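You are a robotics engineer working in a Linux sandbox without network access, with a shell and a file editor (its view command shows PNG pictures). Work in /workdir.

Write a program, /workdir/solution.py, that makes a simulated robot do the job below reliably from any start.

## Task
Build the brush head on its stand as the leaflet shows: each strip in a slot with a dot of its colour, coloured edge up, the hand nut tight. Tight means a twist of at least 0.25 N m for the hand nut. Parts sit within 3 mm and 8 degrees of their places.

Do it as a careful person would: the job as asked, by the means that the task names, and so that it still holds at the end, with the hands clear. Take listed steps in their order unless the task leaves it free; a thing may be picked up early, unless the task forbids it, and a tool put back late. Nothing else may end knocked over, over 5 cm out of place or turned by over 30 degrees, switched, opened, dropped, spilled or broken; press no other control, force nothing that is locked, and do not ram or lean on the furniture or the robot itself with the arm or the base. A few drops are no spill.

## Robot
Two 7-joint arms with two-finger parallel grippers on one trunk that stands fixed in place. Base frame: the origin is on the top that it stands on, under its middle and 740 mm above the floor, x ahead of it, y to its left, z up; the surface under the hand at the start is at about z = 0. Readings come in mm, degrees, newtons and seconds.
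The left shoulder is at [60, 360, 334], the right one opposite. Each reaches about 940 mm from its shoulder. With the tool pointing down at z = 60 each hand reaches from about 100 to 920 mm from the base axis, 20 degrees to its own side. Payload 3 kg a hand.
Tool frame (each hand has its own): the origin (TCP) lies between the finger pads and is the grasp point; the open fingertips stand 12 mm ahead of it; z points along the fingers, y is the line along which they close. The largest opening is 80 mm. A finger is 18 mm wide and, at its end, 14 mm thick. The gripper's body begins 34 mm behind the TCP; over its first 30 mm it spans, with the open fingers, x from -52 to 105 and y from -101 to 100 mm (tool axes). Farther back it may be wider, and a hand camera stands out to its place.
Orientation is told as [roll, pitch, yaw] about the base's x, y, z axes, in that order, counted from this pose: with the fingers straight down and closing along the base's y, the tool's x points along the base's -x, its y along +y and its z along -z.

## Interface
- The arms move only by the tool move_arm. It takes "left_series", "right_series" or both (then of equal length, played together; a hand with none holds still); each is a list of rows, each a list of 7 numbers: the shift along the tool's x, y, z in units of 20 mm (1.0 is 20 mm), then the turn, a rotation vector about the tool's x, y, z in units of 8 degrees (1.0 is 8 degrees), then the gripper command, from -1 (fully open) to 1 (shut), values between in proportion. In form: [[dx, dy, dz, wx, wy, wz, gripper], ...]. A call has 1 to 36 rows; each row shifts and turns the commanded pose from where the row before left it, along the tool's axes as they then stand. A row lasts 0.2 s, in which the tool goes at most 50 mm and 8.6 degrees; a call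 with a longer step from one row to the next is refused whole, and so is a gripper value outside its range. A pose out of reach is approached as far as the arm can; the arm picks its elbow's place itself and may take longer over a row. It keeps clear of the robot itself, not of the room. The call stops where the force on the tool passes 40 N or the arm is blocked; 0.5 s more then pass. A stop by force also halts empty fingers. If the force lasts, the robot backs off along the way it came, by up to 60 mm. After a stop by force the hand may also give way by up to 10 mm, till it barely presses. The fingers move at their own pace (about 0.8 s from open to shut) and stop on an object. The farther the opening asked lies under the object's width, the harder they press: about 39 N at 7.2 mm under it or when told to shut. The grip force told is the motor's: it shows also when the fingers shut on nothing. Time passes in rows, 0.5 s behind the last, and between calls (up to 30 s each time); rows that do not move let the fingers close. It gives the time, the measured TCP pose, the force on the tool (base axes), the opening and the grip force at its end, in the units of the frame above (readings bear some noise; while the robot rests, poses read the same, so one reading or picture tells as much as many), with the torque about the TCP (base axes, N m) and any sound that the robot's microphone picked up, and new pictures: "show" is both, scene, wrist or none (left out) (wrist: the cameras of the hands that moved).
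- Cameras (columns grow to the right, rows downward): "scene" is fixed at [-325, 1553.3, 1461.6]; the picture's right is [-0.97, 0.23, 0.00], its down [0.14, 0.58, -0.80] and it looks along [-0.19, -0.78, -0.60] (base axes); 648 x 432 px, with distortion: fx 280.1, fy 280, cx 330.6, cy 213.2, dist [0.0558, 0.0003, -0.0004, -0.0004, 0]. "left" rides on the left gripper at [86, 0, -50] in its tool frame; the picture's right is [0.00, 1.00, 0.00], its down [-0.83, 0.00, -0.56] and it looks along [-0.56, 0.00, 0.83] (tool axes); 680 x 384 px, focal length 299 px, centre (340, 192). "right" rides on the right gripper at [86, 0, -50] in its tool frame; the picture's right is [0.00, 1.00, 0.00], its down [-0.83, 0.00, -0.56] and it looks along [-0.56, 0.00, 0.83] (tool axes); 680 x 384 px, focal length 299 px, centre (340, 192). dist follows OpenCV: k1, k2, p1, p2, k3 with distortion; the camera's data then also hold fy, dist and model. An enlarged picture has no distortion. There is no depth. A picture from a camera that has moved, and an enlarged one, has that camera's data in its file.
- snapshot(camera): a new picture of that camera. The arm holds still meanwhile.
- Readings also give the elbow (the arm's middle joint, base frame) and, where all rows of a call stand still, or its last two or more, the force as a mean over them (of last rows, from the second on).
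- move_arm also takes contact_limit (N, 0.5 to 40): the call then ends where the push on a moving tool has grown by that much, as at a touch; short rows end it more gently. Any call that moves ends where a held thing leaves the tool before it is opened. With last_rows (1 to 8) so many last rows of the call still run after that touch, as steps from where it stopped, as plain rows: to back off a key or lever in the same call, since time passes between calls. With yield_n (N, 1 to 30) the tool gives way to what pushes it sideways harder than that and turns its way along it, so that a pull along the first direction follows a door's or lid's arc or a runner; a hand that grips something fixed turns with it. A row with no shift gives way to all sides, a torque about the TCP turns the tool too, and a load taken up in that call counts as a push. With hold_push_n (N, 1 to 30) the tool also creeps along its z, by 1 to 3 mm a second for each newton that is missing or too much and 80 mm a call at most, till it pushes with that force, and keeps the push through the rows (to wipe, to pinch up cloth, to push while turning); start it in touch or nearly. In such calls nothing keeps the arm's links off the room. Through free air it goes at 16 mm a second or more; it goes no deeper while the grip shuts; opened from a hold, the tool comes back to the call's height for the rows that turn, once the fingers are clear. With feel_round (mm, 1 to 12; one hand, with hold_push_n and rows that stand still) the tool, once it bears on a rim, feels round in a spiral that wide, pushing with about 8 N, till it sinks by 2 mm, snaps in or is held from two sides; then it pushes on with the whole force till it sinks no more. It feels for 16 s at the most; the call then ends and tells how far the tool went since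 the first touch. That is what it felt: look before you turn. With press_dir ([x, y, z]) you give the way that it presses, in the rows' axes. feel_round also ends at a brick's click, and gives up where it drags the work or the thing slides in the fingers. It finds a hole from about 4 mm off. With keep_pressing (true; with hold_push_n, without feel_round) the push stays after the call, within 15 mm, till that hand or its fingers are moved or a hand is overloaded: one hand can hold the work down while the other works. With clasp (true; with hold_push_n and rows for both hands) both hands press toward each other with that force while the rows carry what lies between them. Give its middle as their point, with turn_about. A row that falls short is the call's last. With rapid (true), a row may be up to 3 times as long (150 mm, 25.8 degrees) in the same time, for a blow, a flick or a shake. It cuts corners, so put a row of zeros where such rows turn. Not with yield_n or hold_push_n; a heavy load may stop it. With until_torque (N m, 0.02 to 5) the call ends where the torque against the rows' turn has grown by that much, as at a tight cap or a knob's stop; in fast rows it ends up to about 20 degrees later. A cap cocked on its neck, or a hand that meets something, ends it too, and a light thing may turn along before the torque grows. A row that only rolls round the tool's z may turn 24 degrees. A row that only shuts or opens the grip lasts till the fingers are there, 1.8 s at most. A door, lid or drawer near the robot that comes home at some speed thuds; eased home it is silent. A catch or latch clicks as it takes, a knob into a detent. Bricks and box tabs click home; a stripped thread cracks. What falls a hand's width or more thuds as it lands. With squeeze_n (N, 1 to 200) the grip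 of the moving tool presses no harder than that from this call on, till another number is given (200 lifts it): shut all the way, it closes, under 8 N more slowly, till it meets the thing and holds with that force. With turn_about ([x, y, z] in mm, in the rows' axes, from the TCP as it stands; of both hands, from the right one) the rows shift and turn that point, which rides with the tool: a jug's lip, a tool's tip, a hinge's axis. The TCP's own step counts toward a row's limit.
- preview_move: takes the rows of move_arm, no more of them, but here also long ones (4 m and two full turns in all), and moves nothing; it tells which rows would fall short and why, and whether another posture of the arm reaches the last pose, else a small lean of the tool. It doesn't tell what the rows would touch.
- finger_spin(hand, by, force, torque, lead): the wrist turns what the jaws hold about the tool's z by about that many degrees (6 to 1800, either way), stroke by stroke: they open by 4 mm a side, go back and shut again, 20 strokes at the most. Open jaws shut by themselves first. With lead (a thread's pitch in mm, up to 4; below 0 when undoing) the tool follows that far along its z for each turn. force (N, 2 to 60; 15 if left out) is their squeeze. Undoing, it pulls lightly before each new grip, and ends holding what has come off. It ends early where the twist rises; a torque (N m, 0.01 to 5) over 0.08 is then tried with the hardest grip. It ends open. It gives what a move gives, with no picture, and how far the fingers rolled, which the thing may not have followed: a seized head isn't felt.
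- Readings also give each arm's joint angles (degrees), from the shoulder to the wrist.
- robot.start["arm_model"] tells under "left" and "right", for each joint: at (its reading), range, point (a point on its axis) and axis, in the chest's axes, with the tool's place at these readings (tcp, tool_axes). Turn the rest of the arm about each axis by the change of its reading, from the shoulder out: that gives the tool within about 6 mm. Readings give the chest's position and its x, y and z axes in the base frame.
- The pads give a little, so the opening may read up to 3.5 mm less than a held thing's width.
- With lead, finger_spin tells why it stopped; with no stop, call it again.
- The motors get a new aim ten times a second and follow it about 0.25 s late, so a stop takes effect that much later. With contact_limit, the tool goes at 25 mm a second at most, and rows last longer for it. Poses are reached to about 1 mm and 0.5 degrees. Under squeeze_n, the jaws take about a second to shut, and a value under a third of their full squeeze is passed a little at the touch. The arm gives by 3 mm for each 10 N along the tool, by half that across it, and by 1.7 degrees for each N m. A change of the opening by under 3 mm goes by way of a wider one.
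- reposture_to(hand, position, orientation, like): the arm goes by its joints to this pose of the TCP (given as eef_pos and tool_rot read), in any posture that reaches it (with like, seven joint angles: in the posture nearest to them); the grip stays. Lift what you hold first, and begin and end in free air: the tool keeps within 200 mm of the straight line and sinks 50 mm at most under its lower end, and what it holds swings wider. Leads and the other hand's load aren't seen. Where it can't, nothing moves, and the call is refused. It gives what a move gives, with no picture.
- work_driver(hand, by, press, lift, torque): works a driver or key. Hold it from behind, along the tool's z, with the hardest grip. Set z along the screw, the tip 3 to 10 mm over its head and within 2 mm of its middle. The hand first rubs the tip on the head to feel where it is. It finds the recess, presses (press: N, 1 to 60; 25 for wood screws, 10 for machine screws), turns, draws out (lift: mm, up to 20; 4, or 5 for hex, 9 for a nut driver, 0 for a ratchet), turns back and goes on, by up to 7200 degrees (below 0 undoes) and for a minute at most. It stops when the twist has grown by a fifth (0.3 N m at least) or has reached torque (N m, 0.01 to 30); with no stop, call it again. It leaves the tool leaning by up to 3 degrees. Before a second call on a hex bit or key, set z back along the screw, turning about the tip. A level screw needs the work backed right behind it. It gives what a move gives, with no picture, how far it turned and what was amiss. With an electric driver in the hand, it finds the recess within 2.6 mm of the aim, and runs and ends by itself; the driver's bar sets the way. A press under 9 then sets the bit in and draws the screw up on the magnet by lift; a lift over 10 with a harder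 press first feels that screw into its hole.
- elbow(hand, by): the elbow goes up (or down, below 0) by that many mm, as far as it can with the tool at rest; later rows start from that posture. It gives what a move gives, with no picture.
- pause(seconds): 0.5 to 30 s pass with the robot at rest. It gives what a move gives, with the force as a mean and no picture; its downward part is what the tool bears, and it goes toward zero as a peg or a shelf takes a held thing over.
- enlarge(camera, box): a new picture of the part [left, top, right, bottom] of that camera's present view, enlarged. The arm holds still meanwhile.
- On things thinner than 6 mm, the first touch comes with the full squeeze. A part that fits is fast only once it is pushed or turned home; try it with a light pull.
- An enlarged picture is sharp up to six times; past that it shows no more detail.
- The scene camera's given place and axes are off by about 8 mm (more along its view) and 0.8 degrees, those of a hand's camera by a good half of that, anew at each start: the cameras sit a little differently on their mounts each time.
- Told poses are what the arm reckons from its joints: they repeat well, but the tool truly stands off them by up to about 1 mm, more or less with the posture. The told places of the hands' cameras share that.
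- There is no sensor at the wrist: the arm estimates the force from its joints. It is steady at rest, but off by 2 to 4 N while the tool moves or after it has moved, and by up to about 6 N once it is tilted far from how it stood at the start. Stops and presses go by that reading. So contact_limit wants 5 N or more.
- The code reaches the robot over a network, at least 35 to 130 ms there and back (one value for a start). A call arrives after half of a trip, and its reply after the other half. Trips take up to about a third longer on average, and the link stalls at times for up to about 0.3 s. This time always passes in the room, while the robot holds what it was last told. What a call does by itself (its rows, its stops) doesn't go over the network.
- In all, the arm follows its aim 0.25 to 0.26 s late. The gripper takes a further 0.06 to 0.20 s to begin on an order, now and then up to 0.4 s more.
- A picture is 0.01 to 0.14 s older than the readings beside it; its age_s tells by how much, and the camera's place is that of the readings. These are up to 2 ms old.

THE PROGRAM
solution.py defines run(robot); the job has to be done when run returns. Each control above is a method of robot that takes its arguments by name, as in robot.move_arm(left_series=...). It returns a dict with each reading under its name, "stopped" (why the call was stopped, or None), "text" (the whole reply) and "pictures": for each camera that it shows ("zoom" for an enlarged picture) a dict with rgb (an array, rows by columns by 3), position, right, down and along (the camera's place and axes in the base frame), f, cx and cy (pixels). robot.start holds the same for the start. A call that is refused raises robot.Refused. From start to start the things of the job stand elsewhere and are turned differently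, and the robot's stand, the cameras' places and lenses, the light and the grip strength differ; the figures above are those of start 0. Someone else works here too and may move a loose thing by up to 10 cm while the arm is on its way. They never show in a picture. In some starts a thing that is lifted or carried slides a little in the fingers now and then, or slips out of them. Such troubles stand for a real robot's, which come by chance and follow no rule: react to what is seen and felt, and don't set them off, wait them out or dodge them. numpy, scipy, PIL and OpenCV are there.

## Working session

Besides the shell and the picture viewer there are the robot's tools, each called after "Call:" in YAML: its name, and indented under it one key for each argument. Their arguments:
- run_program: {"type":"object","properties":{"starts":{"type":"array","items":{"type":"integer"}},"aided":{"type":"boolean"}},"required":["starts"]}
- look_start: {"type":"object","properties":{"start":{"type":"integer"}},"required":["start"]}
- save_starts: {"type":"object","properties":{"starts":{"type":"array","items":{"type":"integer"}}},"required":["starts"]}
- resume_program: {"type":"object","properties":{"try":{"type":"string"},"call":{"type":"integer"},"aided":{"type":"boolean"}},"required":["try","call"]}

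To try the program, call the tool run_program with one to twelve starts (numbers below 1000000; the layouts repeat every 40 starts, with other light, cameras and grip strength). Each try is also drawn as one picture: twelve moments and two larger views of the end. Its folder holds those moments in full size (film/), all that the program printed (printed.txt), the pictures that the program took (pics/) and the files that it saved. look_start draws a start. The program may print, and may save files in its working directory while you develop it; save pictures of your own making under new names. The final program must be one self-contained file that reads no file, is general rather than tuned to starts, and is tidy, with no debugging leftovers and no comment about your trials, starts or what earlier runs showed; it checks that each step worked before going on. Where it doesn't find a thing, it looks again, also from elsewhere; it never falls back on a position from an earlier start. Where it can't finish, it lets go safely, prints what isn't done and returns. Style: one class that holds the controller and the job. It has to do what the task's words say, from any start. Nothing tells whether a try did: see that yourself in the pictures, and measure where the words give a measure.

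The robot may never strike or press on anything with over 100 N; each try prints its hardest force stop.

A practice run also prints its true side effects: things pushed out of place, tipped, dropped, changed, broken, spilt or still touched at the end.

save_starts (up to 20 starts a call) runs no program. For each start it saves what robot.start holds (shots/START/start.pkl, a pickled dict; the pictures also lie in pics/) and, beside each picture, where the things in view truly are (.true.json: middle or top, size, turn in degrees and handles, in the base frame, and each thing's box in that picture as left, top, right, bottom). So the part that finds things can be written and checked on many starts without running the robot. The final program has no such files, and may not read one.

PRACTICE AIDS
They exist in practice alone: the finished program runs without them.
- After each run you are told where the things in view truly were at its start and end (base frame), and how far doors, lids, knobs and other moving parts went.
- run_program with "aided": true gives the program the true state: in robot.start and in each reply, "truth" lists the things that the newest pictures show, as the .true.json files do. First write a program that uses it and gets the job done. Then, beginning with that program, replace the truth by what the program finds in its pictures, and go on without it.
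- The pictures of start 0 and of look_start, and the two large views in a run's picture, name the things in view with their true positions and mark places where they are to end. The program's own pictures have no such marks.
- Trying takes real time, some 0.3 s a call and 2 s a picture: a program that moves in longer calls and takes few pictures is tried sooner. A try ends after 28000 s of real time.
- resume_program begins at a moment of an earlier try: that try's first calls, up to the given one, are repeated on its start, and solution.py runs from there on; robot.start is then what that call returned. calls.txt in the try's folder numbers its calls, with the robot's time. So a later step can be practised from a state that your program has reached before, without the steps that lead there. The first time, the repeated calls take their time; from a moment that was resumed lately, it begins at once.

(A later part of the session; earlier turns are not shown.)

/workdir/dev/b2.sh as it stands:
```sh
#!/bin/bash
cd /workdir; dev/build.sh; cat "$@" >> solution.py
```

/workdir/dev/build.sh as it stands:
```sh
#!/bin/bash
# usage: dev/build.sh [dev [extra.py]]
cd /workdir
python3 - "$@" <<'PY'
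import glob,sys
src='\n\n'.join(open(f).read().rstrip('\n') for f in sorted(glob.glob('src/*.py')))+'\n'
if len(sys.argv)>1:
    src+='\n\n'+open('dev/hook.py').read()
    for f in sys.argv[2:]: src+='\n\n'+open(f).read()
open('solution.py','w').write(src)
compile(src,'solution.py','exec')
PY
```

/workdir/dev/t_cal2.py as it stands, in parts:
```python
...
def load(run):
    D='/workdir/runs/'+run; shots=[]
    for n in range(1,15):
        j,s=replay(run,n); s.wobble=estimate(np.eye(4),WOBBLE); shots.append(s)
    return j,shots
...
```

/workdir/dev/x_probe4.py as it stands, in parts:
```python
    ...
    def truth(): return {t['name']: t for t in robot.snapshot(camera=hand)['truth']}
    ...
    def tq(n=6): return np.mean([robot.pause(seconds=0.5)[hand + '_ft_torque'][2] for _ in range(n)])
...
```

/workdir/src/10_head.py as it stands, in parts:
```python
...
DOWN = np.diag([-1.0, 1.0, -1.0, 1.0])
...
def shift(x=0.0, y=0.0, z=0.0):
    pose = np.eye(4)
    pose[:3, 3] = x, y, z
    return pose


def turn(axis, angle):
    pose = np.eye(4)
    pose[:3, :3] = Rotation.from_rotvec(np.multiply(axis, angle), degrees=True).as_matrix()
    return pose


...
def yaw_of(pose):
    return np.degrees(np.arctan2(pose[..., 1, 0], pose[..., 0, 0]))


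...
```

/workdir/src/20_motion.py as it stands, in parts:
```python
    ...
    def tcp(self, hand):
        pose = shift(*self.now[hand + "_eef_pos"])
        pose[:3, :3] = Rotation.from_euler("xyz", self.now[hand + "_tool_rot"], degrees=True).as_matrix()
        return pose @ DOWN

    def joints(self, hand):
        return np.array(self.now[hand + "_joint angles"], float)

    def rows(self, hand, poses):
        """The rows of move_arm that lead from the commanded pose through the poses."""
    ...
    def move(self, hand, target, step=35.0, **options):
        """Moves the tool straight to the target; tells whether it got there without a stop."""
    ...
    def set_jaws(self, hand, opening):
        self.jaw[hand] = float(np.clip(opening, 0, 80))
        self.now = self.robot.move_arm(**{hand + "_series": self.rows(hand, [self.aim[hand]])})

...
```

```bash
cd /workdir; OMP_NUM_THREADS=1 python3 - <<'EOF'
import pickle,glob,numpy as np,re
def wrap(a,p): return (a+p/2)%p-p/2
for d in sorted(glob.glob('runs/02[0-6]_*')):
    fs=sorted(glob.glob(d+'/s[0-9]*.pkl'))
    if not fs: continue
    S=[pickle.load(open(f,'rb')) for f in fs[-10:]]
    nut=lambda s:[t for t in s['truth'] if t['name']=='hand nut']
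    held=[s for s in S if s['state']['held'] is not None and s['state']['held'].kind=='nut' and nut(s)]
    if not held or not nut(S[-1]): continue
    a,b=nut(held[-1])[0],nut(S[-1])[0]
    if abs(b['centre'][2]-151.5)>2: continue
    L=open(d+'/log.txt').read().split('\n')
    i=max(k for k,l in enumerate(L) if '> leave_on_stand <nut' in l)
    mv=[l for l in L[i-4:i] if '= move' in l][-1]
    h=held[-1]['state']['held']
    print(d[5:],h.hand,'z%d'%b['centre'][2],'turn %4d'%((a['yaw']-b['yaw'])%360),'tilt',a['tilt'],'inhand z %.1f'%h.in_hand[2,3],re.sub(r'.*-> ','',mv)[:70])
EOF
```

```text
020_start0 left z151 turn   68 tilt 1 inhand z 7.9 False ([365.0, 95.7, 168.7], [-0.3, 1.8, -0.2]) (0.0s)
020_start1 left z151 turn   65 tilt 0 inhand z 7.5 False ([364.9, 94.9, 169.2], [-0.6, -1.5, 1.8]) (0.0s)
020_start13 right z151 turn   70 tilt 0 inhand z 8.0 False ([365.1, 195.0, 169.4], [-1.4, -1.2, 0.4]) (0.0s)
020_start3 right z151 turn   71 tilt 0 inhand z 7.6 False ([364.9, 195.0, 169.0], [-1.2, -0.6, 0.7]) (0.0s)
020_start32 right z151 turn   72 tilt 0 inhand z 7.2 False ([364.5, 195.7, 168.2], [-0.9, 0.0, 1.1]) (0.0s)
020_start4 left z151 turn   78 tilt 0 inhand z 7.5 False ([365.8, 94.9, 168.9], [0.2, -2.7, 1.0]) (0.0s)
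020_start9 right z151 turn   70 tilt 0 inhand z 7.6 False ([315.0, 145.8, 168.7], [0.0, -0.7, 2.0]) (0.0s)
022_start15 left z151 turn   70 tilt 0 inhand z 8.0 False ([365.7, 94.9, 168.9], [-0.3, 0.6, 3.0]) (0.0s)
022_start39 left z151 turn   65 tilt 0 inhand z 7.8 False ([365.7, 494.8, 169.1], [-1.7, 0.1, 0.5]) (0.0s)
022_start6 right z151 turn   71 tilt 1 inhand z 7.6 False ([364.4, 94.5, 168.9], [-1.6, 0.6, 2.5]) (0.0s)
022_start7 left z151 turn   70 tilt 0 inhand z 7.0 False ([366.2, 94.7, 168.6], [-0.2, 0.1, -1.7]) (0.0s)
023_start17 left z151 turn   73 tilt 0 inhand z 7.8 False ([365.2, 94.9, 168.4], [-1.5, 0.8, 0.3]) (0.0s)
023_start19 left z151 turn   77 tilt 0 inhand z 7.6 False ([364.5, 45.0, 168.8], [-1.2, -0.6, -0.8]) (0.0s)
023_start20 left z151 turn   73 tilt 1 inhand z 6.5 False ([365.2, 95.0, 167.9], [-0.4, -0.9, -0.6]) (0.0s)
023_start21 left z152 turn  307 tilt 1 inhand z 7.3 False ([365.2, 95.1, 167.7], [3.7, 1.2, -0.9]) (0.0s)
023_start25 right z151 turn   75 tilt 0 inhand z 7.4 False ([364.0, 95.1, 168.5], [0.7, 0.5, 1.9]) (0.0s)
023_start29 right z152 turn  317 tilt 0 inhand z 7.9 False ([314.9, 145.2, 168.8], [0.8, -0.3, 0.1]) (0.0s)
023_start31 right z151 turn   71 tilt 1 inhand z 6.8 False ([364.7, 95.0, 168.0], [1.0, 0.3, 3.7]) (0.0s)
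023_start33 left z151 turn   77 tilt 0 inhand z 6.7 False ([365.2, 94.9, 167.8], [2.3, -0.1, 0.9]) (0.0s)
023_start34 left z151 turn   75 tilt 0 inhand z 7.2 False ([366.3, 44.4, 168.4], [0.2, -0.9, -0.3]) (0.0s)
024_start11 right z151 turn   77 tilt 0 inhand z 7.6 False ([364.7, 195.2, 168.3], [1.1, -0.3, 2.6]) (0.0s)
024_start19 left z151 turn   75 tilt 0 inhand z 7.7 False ([364.6, 45.0, 169.2], [-1.7, 0.2, -0.1]) (0.0s)
024_start24 right z151 turn   74 tilt 0 inhand z 7.7 False ([314.6, 45.3, 168.9], [-1.4, -1.8, 2.2]) (0.0s)
024_start29 right z151 turn   78 tilt 0 inhand z 8.2 False ([314.9, 145.3, 169.3], [0.2, -0.2, 0.9]) (0.0s)
024_start30 left z151 turn   71 tilt 1 inhand z 7.0 False ([364.9, 43.7, 168.3], [-1.6, -0.5, -0.8]) (0.0s)
024_start33 left z151 turn   77 tilt 0 inhand z 7.5 False ([364.3, 95.5, 169.0], [1.6, 0.5, 0.2]) (0.0s)
024_start36 left z151 turn   70 tilt 1 inhand z 6.9 False ([364.7, 94.8, 168.0], [-1.3, 1.2, 0.6]) (0.0s)
024_start37 left z152 turn  309 tilt 0 inhand z 7.5 False ([364.7, 95.6, 169.0], [-1.2, -0.3, 2.8]) (0.0s)
024_start46 left z151 turn   69 tilt 0 inhand z 7.8 False ([364.2, 94.4, 168.8], [0.0, -1.6, 1.7]) (0.0s)
024_start51 right z151 turn   62 tilt 0 inhand z 7.2 False ([363.7, 194.3, 168.9], [-0.5, -0.5, 2.0]) (0.0s)
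024_start79 left z151 turn   71 tilt 1 inhand z 7.3 False ([365.2, 495.3, 168.8], [2.8, 2.4, 2.9]) (0.0s)
025_start64 left z151 turn   74 tilt 1 inhand z 7.7 False ([316.3, 44.4, 169.0], [-2.2, -0.3, 1.4]) (0.0s)
025_start80 left z151 turn   76 tilt 0 inhand z 7.4 False ([365.2, 95.8, 168.8], [1.3, 2.6, 0.9]) (0.0s)
025_start81 left z151 turn   74 tilt 1 inhand z 7.7 False ([365.2, 95.6, 169.3], [1.2, 0.0, 1.3]) (0.0s)
025_start82 left z151 turn   78 tilt 1 inhand z 7.0 False ([364.4, 44.7, 167.9], [-0.1, -1.5, 1.9]) (0.0s)
025_start83 right z151 turn   73 tilt 0 inhand z 7.9 False ([364.7, 194.8, 168.8], [-1.2, 0.2, 0.7]) (0.0s)
025_start84 left z151 turn   78 tilt 0 inhand z 7.4 False ([365.3, 94.6, 168.9], [-0.4, 1.4, -2.3]) (0.0s)
025_start86 right z151 turn   78 tilt 1 inhand z 6.8 False ([364.8, 95.0, 168.7], [0.9, 0.9, 1.9]) (0.0s)
025_start87 left z152 turn  317 tilt 0 inhand z 7.8 False ([364.0, 94.2, 169.1], [0.8, 0.0, -1.0]) (0.0s)
025_start88 left z152 turn  313 tilt 0 inhand z 6.1 False ([363.9, 95.8, 167.8], [-2.4, -1.9, 2.7]) (0.0s)
025_start89 left z151 turn   74 tilt 1 inhand z 7.6 False ([314.5, 144.6, 168.6], [0.3, 0.2, -0.8]) (0.0s)
026_start121 left z151 turn   82 tilt 1 inhand z 7.7 False ([365.4, 94.9, 169.0], [-0.5, -0.5, 0.5]) (0.0s)
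026_start123 right z151 turn   79 tilt 0 inhand z 7.8 False ([365.0, 195.4, 169.1], [-1.2, -1.6, 1.7]) (0.0s)
026_start124 left z151 turn   76 tilt 1 inhand z 7.4 False ([365.4, 94.8, 168.9], [1.0, -0.3, 0.9]) (0.0s)
026_start127 left z151 turn   79 tilt 0 inhand z 8.2 False ([363.8, 95.7, 169.0], [0.5, -0.9, 2.0]) (0.0s)
026_start128 left z151 turn   84 tilt 1 inhand z 7.7 False ([365.2, 94.9, 169.0], [-2.5, -0.2, 0.8]) (0.0s)
026_start139 left z151 turn   76 tilt 1 inhand z 7.3 False ([365.5, 44.8, 168.8], [0.2, -3.0, 2.6]) (0.0s)
026_start150 left z152 turn  327 tilt 0 inhand z 10.5 False ([364.8, 45.3, 171.4], [-0.2, 0.1, 1.8]) (0.0s)
026_start156 left z152 turn  328 tilt 0 inhand z 7.4 False ([364.4, 96.0, 168.7], [-1.6, 1.1, 0.8]) (0.0s)
```

```bash
cd /workdir; cat > /tmp/p6.py <<'EOF'
def probe(s, hand, regrip, steps, yaws, tq, truth, **_):
    def st():
        y = truth(); g = lambda n: y[n]['yaw'] if n in y else np.nan
        return np.array([g('hand nut'), g('thick washer'), g('slotted hub'), g('dressing stand')], float), int(y['hand nut']['centre'][2]), y['hand nut']['tilt']
    sign = 1 if hand == 'left' else -1
    end = -195 if hand == 'left' else 105
    xy = s.tcp(hand)[:2, 3].copy(); xy = np.array(CENTRE)
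    def room(): return (s.joints(hand)[6] - end) * sign
    def roll(a):
        n = int(np.ceil(abs(a) / 23 + 1e-6)); poses = [s.aim[hand] @ turn(Z, a * (k + 1) / n) for k in range(n)]
        s.now = s.robot.move_arm(**{hand + '_series': s.rows(hand, poses)}); s.aim[hand] = poses[-1]
        assert not s.now['stopped'], s.now['stopped']
    def grip(want, z):
        s.set_jaws(hand, 50); roll(room() - want)
        h = yaw_of(s.aim[hand]); y = st()[0][0]
        pose = turn(Z, h + wrap(y + 8 - h, 45) + 180) @ DOWN; pose[:3, 3] = *xy, z + 7.5
        s.move(hand, pose, 5); s.set_jaws(hand, 0)
    S = Record(tot=0.0, last=0.0)
    def note(a):
        y = st()[0][0]; S.tot += a + wrap(S.last - y - a); S.last = y
    def z(): return 160.46 - S.tot / 240
    def down():
        S.tot, S.last = 0.0, st()[0][0]; print('caught', st(), s.tcp(hand)[:3, 3], end=' ')
        while S.tot < 1985:
            a = min(255, 1990 - S.tot); grip(270, z() - 0.5); roll(a); note(a)
        grip(275, z() - 0.5); y0 = st()[0]
        for i in range(14):
            s.move(hand, s.aim[hand] @ turn(Z, 20)); t = tq(3); b = S.tot; note(20); print('%d:%.2f' % (S.tot, t), end=' ')
            if S.tot - b < 15 or t > 0.42: break
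        print(st(), 'drag', wrap(st()[0] - y0)[1:])
    def up():
        while S.tot > 40:
            a = min(255, S.tot - 30); grip(15, z() + 0.5); roll(-a); note(-a)
        s.spin(hand, -1, 1.0); s.set_jaws(hand, 0); assert 'come off' in str(s.reason), s.reason
        assert s.move(hand, shift(z=4) @ s.aim[hand], 2, contact_limit=10)
    spin0 = s.spin
    def spin(*a): spin0(*a); s.reason = s.now['stopped']
    s.spin = spin
    def catch(dx, dy):
        p = s.aim[hand].copy(); p[:2, 3] = xy + (dx, dy); s.move(hand, p, 2)
        s.move(hand, shift(z=-22) @ s.aim[hand], 1.8, contact_limit=7); print('\ncatch', dx, dy, end=' ')
    s.jaw[hand] = 0; S.tot = 0
    for off in OFFS:
        up(); catch(*off); down()
CENTRE = (364.8, 95.5); OFFS = ((0, 0), (0, 0), (0.9, 0), (0, -0.9), (-0.9, 0))
EOF
dev/b2.sh dev/x_probe4.py /tmp/p6.py
```

```text
(no output)
```

Call:
resume_program:
  try: "026_start156"
  call: 333
  aided: true

```text
start 156: the program ran to its end; ended at 1488 s after 772 calls; force stops 0; side effects: brush nut is still touched; picture: runs/038_start156/film.png
truly, at the start (base frame, mm): slotted hub middle [401.0, 434.0, 25.0], turned 133.0 degrees; spacer ring middle [175.0, 155.0, 8.0], turned 95.0 degrees; end flange middle [400.0, 345.0, 16.0], turned -6.0 degrees; spacer ring middle [181.0, 253.0, 8.0], turned 24.0 degrees; end flange middle [201.0, 4.0, 13.0], turned -22.0 degrees; red brush strip middle [318.0, 255.0, 37.0], turned -90.0 degrees; blue brush strip middle [318.0, -65.0, 37.0], turned -90.0 degrees; red brush strip middle [362.0, 255.0, 37.0], turned -90.0 degrees; blue brush strip middle [362.0, -65.0, 37.0], turned -90.0 degrees; red brush strip middle [406.0, 255.0, 37.0], turned -90.0 degrees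; blue brush strip middle [406.0, -65.0, 37.0], turned -90.0 degrees; red brush strip middle [450.0, 255.0, 37.0], turned -90.0 degrees; blue brush strip middle [450.0, -65.0, 37.0], turned -90.0 degrees; thick washer middle [250.0, 140.0, 22.0], turned -90.0 degrees; hand nut middle [257.0, -182.0, 20.0], turned 73.0 degrees; leaflet middle [605.0, 87.0, 133.0], turned -90.0 degrees
truly, at the end (base frame, mm): slotted hub middle [365.0, 96.0, 91.0], turned 90.0 degrees; spacer ring middle [365.0, 96.0, 132.0], turned 124.0 degrees; end flange middle [365.0, 96.0, 62.0], turned 21.0 degrees; end flange middle [365.0, 96.0, 120.0], turned 6.0 degrees; red brush strip middle [318.0, 255.0, 37.0], turned -90.0 degrees; blue brush strip middle [318.0, -65.0, 37.0], turned -90.0 degrees; red brush strip middle [362.0, 255.0, 37.0], turned -90.0 degrees; blue brush strip middle [362.0, -65.0, 37.0], turned -90.0 degrees; red brush strip middle [406.0, 255.0, 37.0], turned -90.0 degrees; blue brush strip middle [406.0, -65.0, 37.0], turned -90.0 degrees; blue brush strip middle [450.0, -65.0, 37.0], turned -90.0 degrees; thick washer middle [365.0, 95.0, 142.0], turned 118.0 degrees; hand nut middle [365.0, 95.0, 152.0], turned 58.0 degrees; dressing stand middle [365.0, 95.0, 85.0], turned -90.0 degrees; brush head kit board middle [340.0, 95.0, 12.0], turned -90.0 degrees; leaflet middle [605.0, 87.0, 133.0], turned -90.0 degrees

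catch 0 0 caught (array([-62., 120.,  91., -89.]), 160, 0) [364.8  95.3 169. ] 2010:0.06 2030:0.06 2050:0.09 2070:0.14 2090:0.18 2110:0.32 2129:0.57 (array([-31., 120.,  90., -89.]), 152, 0) drag [ 0. -1.  0.]

catch 0 0 caught (array([148., 120.,  90., -89.]), 160, 0) [365.   95.8 168.7] 2010:0.06 2030:0.04 2050:0.10 2070:0.05 2090:0.27 2110:0.31 2127:0.54 (array([-179.,  119.,   90.,  -90.]), 152, 0) drag [-1.  0. -1.]

catch 0.9 0 caught (array([-32., 119.,  90., -90.]), 160, 0) [364.9  95.2 168.9] 2011:0.02 2031:0.11 2051:0.10 2071:0.10 2091:0.17 2110:0.33 2126:0.53 (array([  2., 119.,  90., -90.]), 152, 0) drag [0. 0. 0.]

catch 0 -0.9 caught (array([148., 119.,  90., -90.]), 160, 0) [365.   95.3 168.5] 2011:0.11 2031:0.09 2051:0.04 2071:0.02 2091:0.23 2111:0.43 (array([-163.,  119.,   90.,  -90.]), 152, 0) drag [0. 0. 0.]

catch -0.9 0 caught (array([  8., 119.,  90., -90.]), 160, 0) [365.   95.  169.1] 2010:0.08 2030:0.09 2050:0.11 2070:0.16 2090:0.22 2110:0.45 (array([ 58., 118.,  90., -90.]), 152, 0) drag [-1.  0.  0.]
```

```bash
cd /workdir; OMP_NUM_THREADS=1 python3 - <<'EOF'
import pickle,glob,numpy as np,re
def wrap(a,p): return (a+p/2)%p-p/2
rows=[]
for d in sorted(glob.glob('runs/02[0-6]_*')):
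    fs=sorted(glob.glob(d+'/s[0-9]*.pkl'))
    if not fs: continue
    S=[pickle.load(open(f,'rb')) for f in fs[-14:]]
    nut=lambda s:[t for t in s['truth'] if t['name']=='hand nut']
    idx=[i for i,s in enumerate(S) if s['state']['held'] is not None and s['state']['held'].kind=='nut' and nut(s)]
    if not idx or not nut(S[-1]): continue
    b=nut(S[-1])[0]
    if abs(b['centre'][2]-151.5)>2: continue
    c=S[-1]['state']['stand'].pose[:2,3]
    P={}
    for s in S[:idx[-1]+1]:
        for t in s['truth']:
            if np.hypot(*(np.array(t['centre'][:2])-c))<4 and t['name'] in('slotted hub','thick washer','spacer ring','end flange'):
                P[int(round(t['centre'][2]/10))]=t
    c0=np.round(c/5)*5
    def f(k):
        if k not in P: return '%16s'%'-'
        t=P[k]; return '%5d t%d (%+d,%+d)%3d'%(t['yaw'],t['tilt'],*(np.array(t['centre'][:2])-c0),t['centre'][2]%100)
    rows.append((b['centre'][2],d[5:].replace('start',''),' '.join(f(k) for k in (5,6,9,12,13,14))))
    
for r in sorted(rows,reverse=True): print('%d %-8s %s'%r)
pickle.dump(rows,open('/tmp/rows.pkl','wb'))
EOF
```

```text
152 026_156    109 t0 (+0,+1) 50    21 t0 (+0,+1) 62    90 t0 (+0,+0) 91     6 t0 (+0,+1) 20   124 t0 (+0,+1) 32   119 t0 (+0,+1) 42
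152 026_150   -168 t0 (+0,+1) 50   -47 t0 (+1,+0) 62    90 t0 (+0,+0) 91    75 t0 (+0,+1) 20    -7 t0 (+0,+1) 32   110 t0 (+0,+1) 42
152 025_88      72 t0 (-1,+0) 50   -61 t0 (+0,+1) 62    90 t0 (+0,+0) 91    42 t0 (+0,+1) 20  -155 t0 (-1,+0) 32   -26 t0 (+0,+0) 42
152 025_87    -121 t0 (-1,+0) 50  -176 t0 (+0,+1) 62   -90 t0 (+0,+0) 91    88 t0 (+0,+0) 20   -36 t0 (+0,+0) 32  -121 t0 (+0,+0) 42
152 024_37      31 t0 (+0,+0) 50   151 t0 (-1,+0) 62    90 t0 (+0,+0) 91   136 t0 (+0,+0) 20   -71 t0 (+0,+0) 32   -35 t0 (+0,+0) 42
152 023_29      79 t0 (+0,+0) 50  -111 t0 (+0,+1) 62     0 t0 (+0,+0) 91   -58 t0 (+0,+1) 20   -56 t0 (+0,+0) 32     1 t0 (+0,+1) 42
152 023_21     -44 t0 (+0,-1) 50  -130 t0 (+0,-1) 62  -179 t0 (+0,+0) 91  -171 t0 (+0,-1) 20  -162 t0 (+0,+0) 32   -33 t0 (+0,+0) 42
151 026_139    -60 t0 (+0,-1) 50  -178 t0 (+0,+0) 62   -90 t0 (+0,+0) 91   -41 t0 (+0,-1) 20   -68 t0 (+0,+1) 32   -86 t0 (+0,+0) 42
151 026_128    -11 t0 (+1,+0) 50     3 t0 (+1,+0) 62    90 t0 (+0,+0) 91   122 t0 (+1,+1) 20    98 t0 (-1,+0) 32   125 t0 (+0,+0) 42
151 026_127   -165 t0 (+0,+1) 50    11 t0 (+1,+0) 62   -90 t0 (+0,+0) 91   175 t0 (+0,+0) 20    -4 t0 (+0,+1) 32  -120 t0 (+0,+0) 42
151 026_124   -101 t0 (+0,+0) 50  -114 t0 (+0,+1) 62  -180 t0 (+0,+0) 91    94 t0 (+0,-1) 20   156 t0 (+0,+0) 32   121 t0 (+0,+0) 42
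151 026_123     41 t0 (+0,+0) 50     0 t0 (+0,+1) 62    90 t0 (+0,+0) 91   -97 t0 (+0,+0) 20    74 t0 (+0,+0) 32    48 t0 (+0,+0) 42
151 026_121    113 t0 (-1,+0) 50   -49 t0 (+0,+0) 62   -90 t0 (+0,+0) 91    27 t0 (+0,+1) 20   123 t0 (+0,+1) 32   -37 t0 (+0,+0) 42
151 025_89      45 t0 (+0,+1) 50    60 t0 (+0,+1) 62  -180 t0 (+0,+0) 91    58 t0 (+1,+0) 20   153 t0 (+1,+0) 32   -57 t0 (+0,+0) 42
151 025_86       1 t0 (+0,+0) 50   -62 t0 (+1,+0) 62    90 t0 (+0,+0) 91   114 t0 (+0,+0) 20   -12 t0 (+0,-1) 32     1 t0 (+0,+0) 42
151 025_84     -73 t0 (+1,+0) 50    69 t0 (+0,+0) 62   180 t0 (+0,+0) 91     0 t0 (+0,+0) 20   -19 t0 (+0,+0) 32   120 t0 (+0,+0) 42
151 025_83      77 t0 (+1,+0) 50  -149 t0 (+0,+0) 62    90 t0 (+0,+0) 91   138 t0 (+0,+0) 20   141 t0 (+0,+0) 32  -178 t0 (+0,+0) 42
151 025_82      33 t0 (+0,+1) 50  -164 t0 (+0,-1) 62    90 t0 (+0,+0) 91   -44 t0 (+0,-1) 20  -138 t180 (+0,+0) 32   -27 t0 (+0,+0) 42
151 025_81    -103 t0 (+0,+0) 50    41 t0 (+0,+0) 62   179 t0 (+0,+0) 91    10 t0 (+0,+0) 20   -59 t0 (+0,+0) 32   120 t0 (+0,+0) 42
151 025_80      -2 t0 (+0,+0) 50   -90 t0 (+1,+0) 62    90 t0 (+0,+0) 91  -105 t0 (+0,+0) 20   -38 t0 (+1,+0) 32    -5 t0 (+0,+0) 42
151 025_64       4 t0 (+0,-1) 50  -134 t0 (-1,+0) 62    90 t0 (+0,+0) 91    29 t0 (-1,+0) 20  -111 t0 (-1,+0) 32   -28 t0 (+0,+0) 42
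151 024_79    -124 t0 (+0,+0) 50  -148 t0 (+0,+0) 62   -91 t0 (+0,+0) 91   -38 t0 (+0,+1) 20    -5 t0 (-1,+0) 32   168 t0 (+0,+0) 42
151 024_51    -153 t0 (-1,+1) 50    97 t0 (-1,+1) 62  -179 t0 (+0,+0) 91  -124 t0 (+0,+0) 20   -65 t0 (+0,+0) 32   -52 t0 (-1,+0) 42
151 024_46       1 t0 (+0,+1) 50     9 t0 (-1,+0) 62     0 t0 (+0,+0) 91  -160 t0 (+0,+0) 20  -127 t0 (+0,+0) 32     2 t0 (+0,+0) 42
151 024_36      88 t0 (+0,+0) 50    -8 t0 (+1,+0) 62     0 t0 (+0,+0) 91  -135 t0 (+0,-1) 20  -110 t0 (+0,+1) 32    93 t0 (+0,+0) 42
151 024_33       6 t0 (+0,+0) 50   126 t0 (+0,+0) 62   179 t0 (+0,+0) 91    53 t0 (-1,+0) 20   -42 t0 (+0,-1) 32    21 t0 (+0,+1) 42
151 024_30      10 t0 (+0,+1) 50    -2 t0 (-1,+0) 62    90 t0 (+0,+0) 91    70 t0 (+0,+0) 20   -99 t0 (+0,+0) 32   140 t0 (+0,+0) 42
151 024_29      90 t0 (+0,-1) 50  -146 t0 (+1,+0) 62   -91 t0 (+0,+0) 91  -153 t0 (+1,+0) 20     7 t0 (+0,+1) 32   -54 t0 (+0,+0) 42
151 024_24    -171 t0 (+0,+0) 50  -140 t0 (-1,+0) 62   178 t0 (+0,+0) 91   -90 t0 (+0,+0) 20   -30 t0 (+0,+0) 32   152 t0 (+0,+0) 42
151 024_19     -30 t0 (+0,+1) 50    22 t0 (+0,+0) 62     0 t0 (+0,+0) 91  -149 t0 (+0,+0) 20   109 t0 (+1,+0) 32   -85 t0 (-1,+0) 42
151 024_11     -43 t0 (-1,+0) 50   118 t0 (+0,-1) 62   180 t0 (+0,+0) 91   131 t0 (+0,+0) 20    -3 t0 (+0,+0) 32   118 t0 (+0,+0) 42
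151 023_34     124 t0 (+0,-1) 50  -121 t0 (+0,+0) 62   -91 t0 (+0,+0) 91  -170 t0 (+0,+0) 20   -97 t0 (+0,+0) 32   -28 t0 (+0,+0) 42
151 023_33    -143 t0 (+0,-1) 50  -126 t0 (+0,+0) 62   180 t0 (+0,+0) 91   178 t0 (+1,+0) 20  -174 t0 (+0,+0) 32   -60 t0 (+0,+0) 42
151 023_31      23 t0 (-1,+1) 50    78 t0 (-1,+0) 62   -90 t0 (+0,+0) 91    76 t0 (+0,+1) 20   126 t0 (+0,+0) 32    33 t0 (+0,+0) 42
151 023_25     112 t0 (+0,+0) 50    19 t0 (+0,+0) 62     0 t0 (+0,+0) 91    48 t0 (+0,+0) 20    31 t0 (+0,+0) 32   117 t0 (-1,+0) 42
151 023_20      72 t0 (+0,+0) 50   -54 t0 (+0,+0) 62    90 t0 (+0,+0) 91  -134 t0 (-1,+0) 20    78 t0 (+0,+0) 32   153 t0 (+0,+0) 42
151 023_19     124 t0 (+0,+1) 50   -69 t0 (+0,+0) 62   -90 t0 (+0,+0) 91   -68 t0 (+0,+0) 20   137 t0 (-1,+1) 32   -33 t0 (-1,+0) 42
151 023_17    -155 t0 (+0,+0) 50    95 t0 (+0,-1) 62    90 t0 (+0,+0) 91  -112 t0 (+1,+0) 20  -143 t0 (+0,+0) 32   113 t0 (+0,+0) 42
151 022_7                   -   156 t0 (+1,+0) 62   -90 t0 (+0,+0) 91     1 t180 (-1,+0) 20   133 t0 (+0,+0) 32   -23 t0 (+0,+0) 42
151 022_6       21 t0 (+0,+1) 50   -63 t0 (-1,-1) 62     1 t0 (+0,+0) 91    31 t0 (-1,+1) 20   134 t0 (+0,+0) 32    87 t0 (+0,+0) 42
151 022_39    -103 t0 (+0,+0) 50  -178 t0 (+0,+0) 62   -90 t0 (+0,+0) 91   151 t0 (+0,+0) 20    24 t0 (+0,+0) 32  -180 t0 (+0,+0) 42
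151 022_15     -65 t0 (+0,+0) 50  -102 t0 (+0,-1) 62    91 t0 (+0,+0) 91    -4 t0 (+0,+0) 20    69 t0 (+1,+0) 32     4 t0 (+0,+0) 42
151 020_9                   -    28 t0 (+1,+0) 62   180 t0 (+0,+0) 91  -120 t0 (+0,+0) 20    -8 t180 (+0,+0) 32   -97 t0 (+0,+0) 42
151 020_4      -87 t0 (+0,+0) 50   131 t0 (+1,+0) 62   -89 t0 (+0,+0) 91   121 t0 (+1,+1) 20  -152 t0 (+1,+0) 32   178 t0 (+0,+0) 42
151 020_32     114 t0 (+0,+0) 50  -164 t0 (+1,+0) 62     1 t0 (+0,+0) 91  -145 t0 (+0,+0) 20   -50 t0 (+0,+0) 32   124 t0 (+0,+0) 42
151 020_3       79 t0 (+1,+0) 50   -69 t0 (+0,+0) 62     1 t0 (+0,+0) 91   -26 t0 (+0,+1) 20    80 t0 (+1,+0) 32   118 t0 (+0,+0) 42
151 020_13    -134 t0 (+0,-1) 50    74 t0 (+0,+0) 62  -179 t0 (+0,+0) 91     9 t0 (+0,+0) 20    37 t0 (+1,+0) 32   145 t0 (+1,+0) 42
151 020_1                   -  -135 t0 (+0,+0) 62    90 t0 (+0,+0) 91   -72 t0 (+1,+0) 20    99 t0 (+0,+1) 32    99 t0 (+0,+0) 42
151 020_0      140 t0 (+1,+0) 50   154 t0 (-1,+0) 62    90 t0 (+0,+1) 91  -146 t0 (-1,+0) 20   -66 t0 (+0,+0) 32   155 t0 (+0,+0) 42
```

```bash
cd /workdir; ls; ls src dev; wc -l src/*; cat dev/build.sh; cat src/10_head.py
```

```text
dev
pics
runs
shots
solution.py
src
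start0
tab.py
tab2.py
dev:
b2.sh
base.py
build.sh
collect.py
data.py
ed.py
fails.sh
hook.py
ins.py
kin.py
lg.sh
lib.py
mk_pairs.py
mont.py
rep.py
show.py
t_63.py
t_all.py
t_base.py
t_base2.py
t_bias.py
t_bu.py
t_bu2.py
t_cal.py
t_cal2.py
t_cal3.py
t_col.py
t_dots.py
t_edge.py
t_fing.py
t_flat.py
t_gf.py
t_hue.py
t_inh.py
t_ko.py
t_land.py
t_lost.py
t_lost2.py
t_m.py
t_map.py
t_mount.py
t_near.py
t_near2.py
t_nut.py
t_own.py
t_pairs.py
t_plan.py
t_plan2.py
t_pv.py
t_r11.py
t_r11b.py
t_rack.py
t_rec.py
t_rect.py
t_ref.py
t_res.py
t_res2.py
t_rs.py
t_rs2.py
t_s24.py
t_s29.py
t_seed.py
t_seed2.py
t_self.py
t_strip.py
t_stuck.py
t_tip.py
t_v.py
t_w63.py
x_drop.py
x_nut.py
x_nut2.py
x_nut3.py
x_probe.py
x_probe2.py
x_probe3.py
x_probe4.py
x_probe5.py

src:
10_head.py
20_motion.py
30_camera.py
40_fit.py
50_find.py
60_grasp.py
70_job.py
   122 src/10_head.py
   449 src/20_motion.py
    92 src/30_camera.py
   207 src/40_fit.py
   440 src/50_find.py
   460 src/60_grasp.py
   304 src/70_job.py
  2074 total
#!/bin/bash
# usage: dev/build.sh [dev [extra.py]]
cd /workdir
python3 - "$@" <<'PY'
import glob,sys
src='\n\n'.join(open(f).read().rstrip('\n') for f in sorted(glob.glob('src/*.py')))+'\n'
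if len(sys.argv)>1:
    src+='\n\n'+open('dev/hook.py').read()
    for f in sys.argv[2:]: src+='\n\n'+open(f).read()
open('solution.py','w').write(src)
compile(src,'solution.py','exec')
PY
"""Builds the sanding brush head on its stand with two arms and their hand cameras.

Lengths are in mm and angles in degrees; poses are 4 x 4 matrices in the base frame.
"""
from itertools import product
from types import SimpleNamespace as Record

import cv2
import numpy as np
from scipy.spatial.transform import Rotation

HANDS = ("left", "right")
X, Y, Z = np.eye(3)
DOWN = np.diag([-1.0, 1.0, -1.0, 1.0])
PARKED = np.array([0.0, -30, 0, 80, 0, 80, 0])
CARRY_HEIGHT = 215.0
WOBBLE = (0.3, 0.3, 0.3, 0.04, 0.04, 0.04)

# The kit, from the leaflet and the parts' sizes. Radius and height of the round parts:
ROUND = {"ring": (16.0, 16.0), "flange": (28.0, 8.0), "hub": (29.0, 50.0), "washer": (15.0, 4.0), "nut": (20.0, 16.0)}
BORE = {"ring": 9.15, "flange": 9.1, "washer": 5.35, "nut": 5.4}
CHAMFER = {"ring": 0.14, "flange": 0.12, "washer": 0.115, "nut": 0.1}
DOT_RADIUS = 13.17
STRIP = np.array([58.0, 9.4, 49.5])
AROUND_HOLDER = np.array([*product([-31.5], (-7, 7), (-22, -8, 8, 22)), *product((-27, -12), (-7, 7), (-27.2, 27.2))])
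COLOURS = ("red", "blue")
STEPS = ("ring", "flange", "hub") + ("red",) * 4 + ("blue",) * 4 + ("flange", "ring", "washer", "nut")
NAMES = {"ring": "spacer ring", "flange": "end flange", "hub": "hub", "red": "red strip", "blue": "blue strip",
         "washer": "washer", "nut": "hand nut"}
THREAD_PITCH = 1.5
# The twists in N m up to which the nut is spun and then turned; they leave room for the error of the wrist's reading.
FIRM, HARD = 0.5, 0.58
WEAK_GRIP = 28.0
# Heights over the underside of the stand:
PLATE, COLLAR, HUB_MIDDLE, SHOULDER, TIP = 18.0, 30.0, 79.2, 126.0, 146.0
BOARD_TOP, POST_TOP = 12.0, 20.0
GRID = 2.0
SLOT_RADIUS, LEAD_IN = 46.8, 0.7
MOST_LEAN = 53

# How many mm of its height the pads should cover on each part, best first.
OVERLAPS = {"ring": (14, 11, 8), "flange": (6.4, 5.2, 9, 13), "hub": (24, 18, 12), "washer": (7.5, 6, 2.6), "nut": (12, 9.5, 7),
            "red": (19, 14.5, 10.5, 7.8), "blue": (19, 14.5, 10.5, 7.8)}
# How far a part may lean in the fingers and still be mounted without a new grip.
MOST_PITCH = {"ring": 24, "flange": 16, "hub": 16, "washer": 24, "nut": 4, "red": 40, "blue": 40}
# Offsets along the seat's x and y for further tries when a part doesn't go on.
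NUDGES = ((0, 0), (0.8, 0), (-0.8, 0), (0, 0.9), (0, -0.9), (1.6, 0), (-1.6, 0), (0.8, 0.9), (0.8, -0.9))


def shift(x=0.0, y=0.0, z=0.0):
    pose = np.eye(4)
    pose[:3, 3] = x, y, z
    return pose


def turn(axis, angle):
    pose = np.eye(4)
    pose[:3, :3] = Rotation.from_rotvec(np.multiply(axis, angle), degrees=True).as_matrix()
    return pose


def apply(pose, points):
    return points @ np.swapaxes(pose[..., :3, :3], -1, -2) + pose[..., None, :3, 3]


def unit(vectors):
    return vectors / np.maximum(np.linalg.norm(vectors, axis=-1, keepdims=True), 1e-9)


def tilt_of(pose):
    return np.degrees(np.arccos(np.clip(pose[..., 2, 2], -1, 1)))


def yaw_of(pose):
    return np.degrees(np.arctan2(pose[..., 1, 0], pose[..., 0, 0]))


def ramp(values, start, end):
    return np.clip((values - start) / (end - start), 0, 1)


def wrap(angle, period=360.0):
    return (angle + period / 2) % period - period / 2


def estimate(pose, sigma, kind=None):
    """An uncertain pose, with the spread of its shifts and turns along its own axes."""
    return Record(kind=kind, pose=pose, prior=pose, sigma=np.array(sigma, float), share=0.0, seen=0, flat=False)


inv = np.linalg.inv


class BrushHeadJob:
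    """The controller of both arms and the job that they do."""

    def __init__(self, robot):
        self.robot = robot
        self.now = robot.start
        self.arm = {hand: self.read_arm_model(hand) for hand in HANDS}
        self.aim = {hand: self.tcp(hand) for hand in HANDS}
        self.berth = dict(self.aim)
        self.trail = {hand: [] for hand in HANDS}
        self.jaw = {hand: 80.0 for hand in HANDS}
        self.lens = {hand: estimate(np.eye(4), (5, 5, 5, 0.8, 0.8, 0.8)) for hand in HANDS}
        self.mount = {hand: inv(self.tcp(hand)) @ self.told_camera(self.now["pictures"][hand]) for hand in HANDS}
        self.frame = np.shape(self.now["pictures"]["left"]["rgb"])[:2]
        self.focal = self.now["pictures"]["left"]["f"]
        self.wood = {}
        self.parked = set()
        self.builders = HANDS
        self.held = None
        self.board = None
        self.leaflet = None
        self.stand = None
        self.loose = []
        self.built = []
        self.setbacks = []
        self.last_seen = None
        self.nut_twist = 0.0
        self.outlines = {}
```

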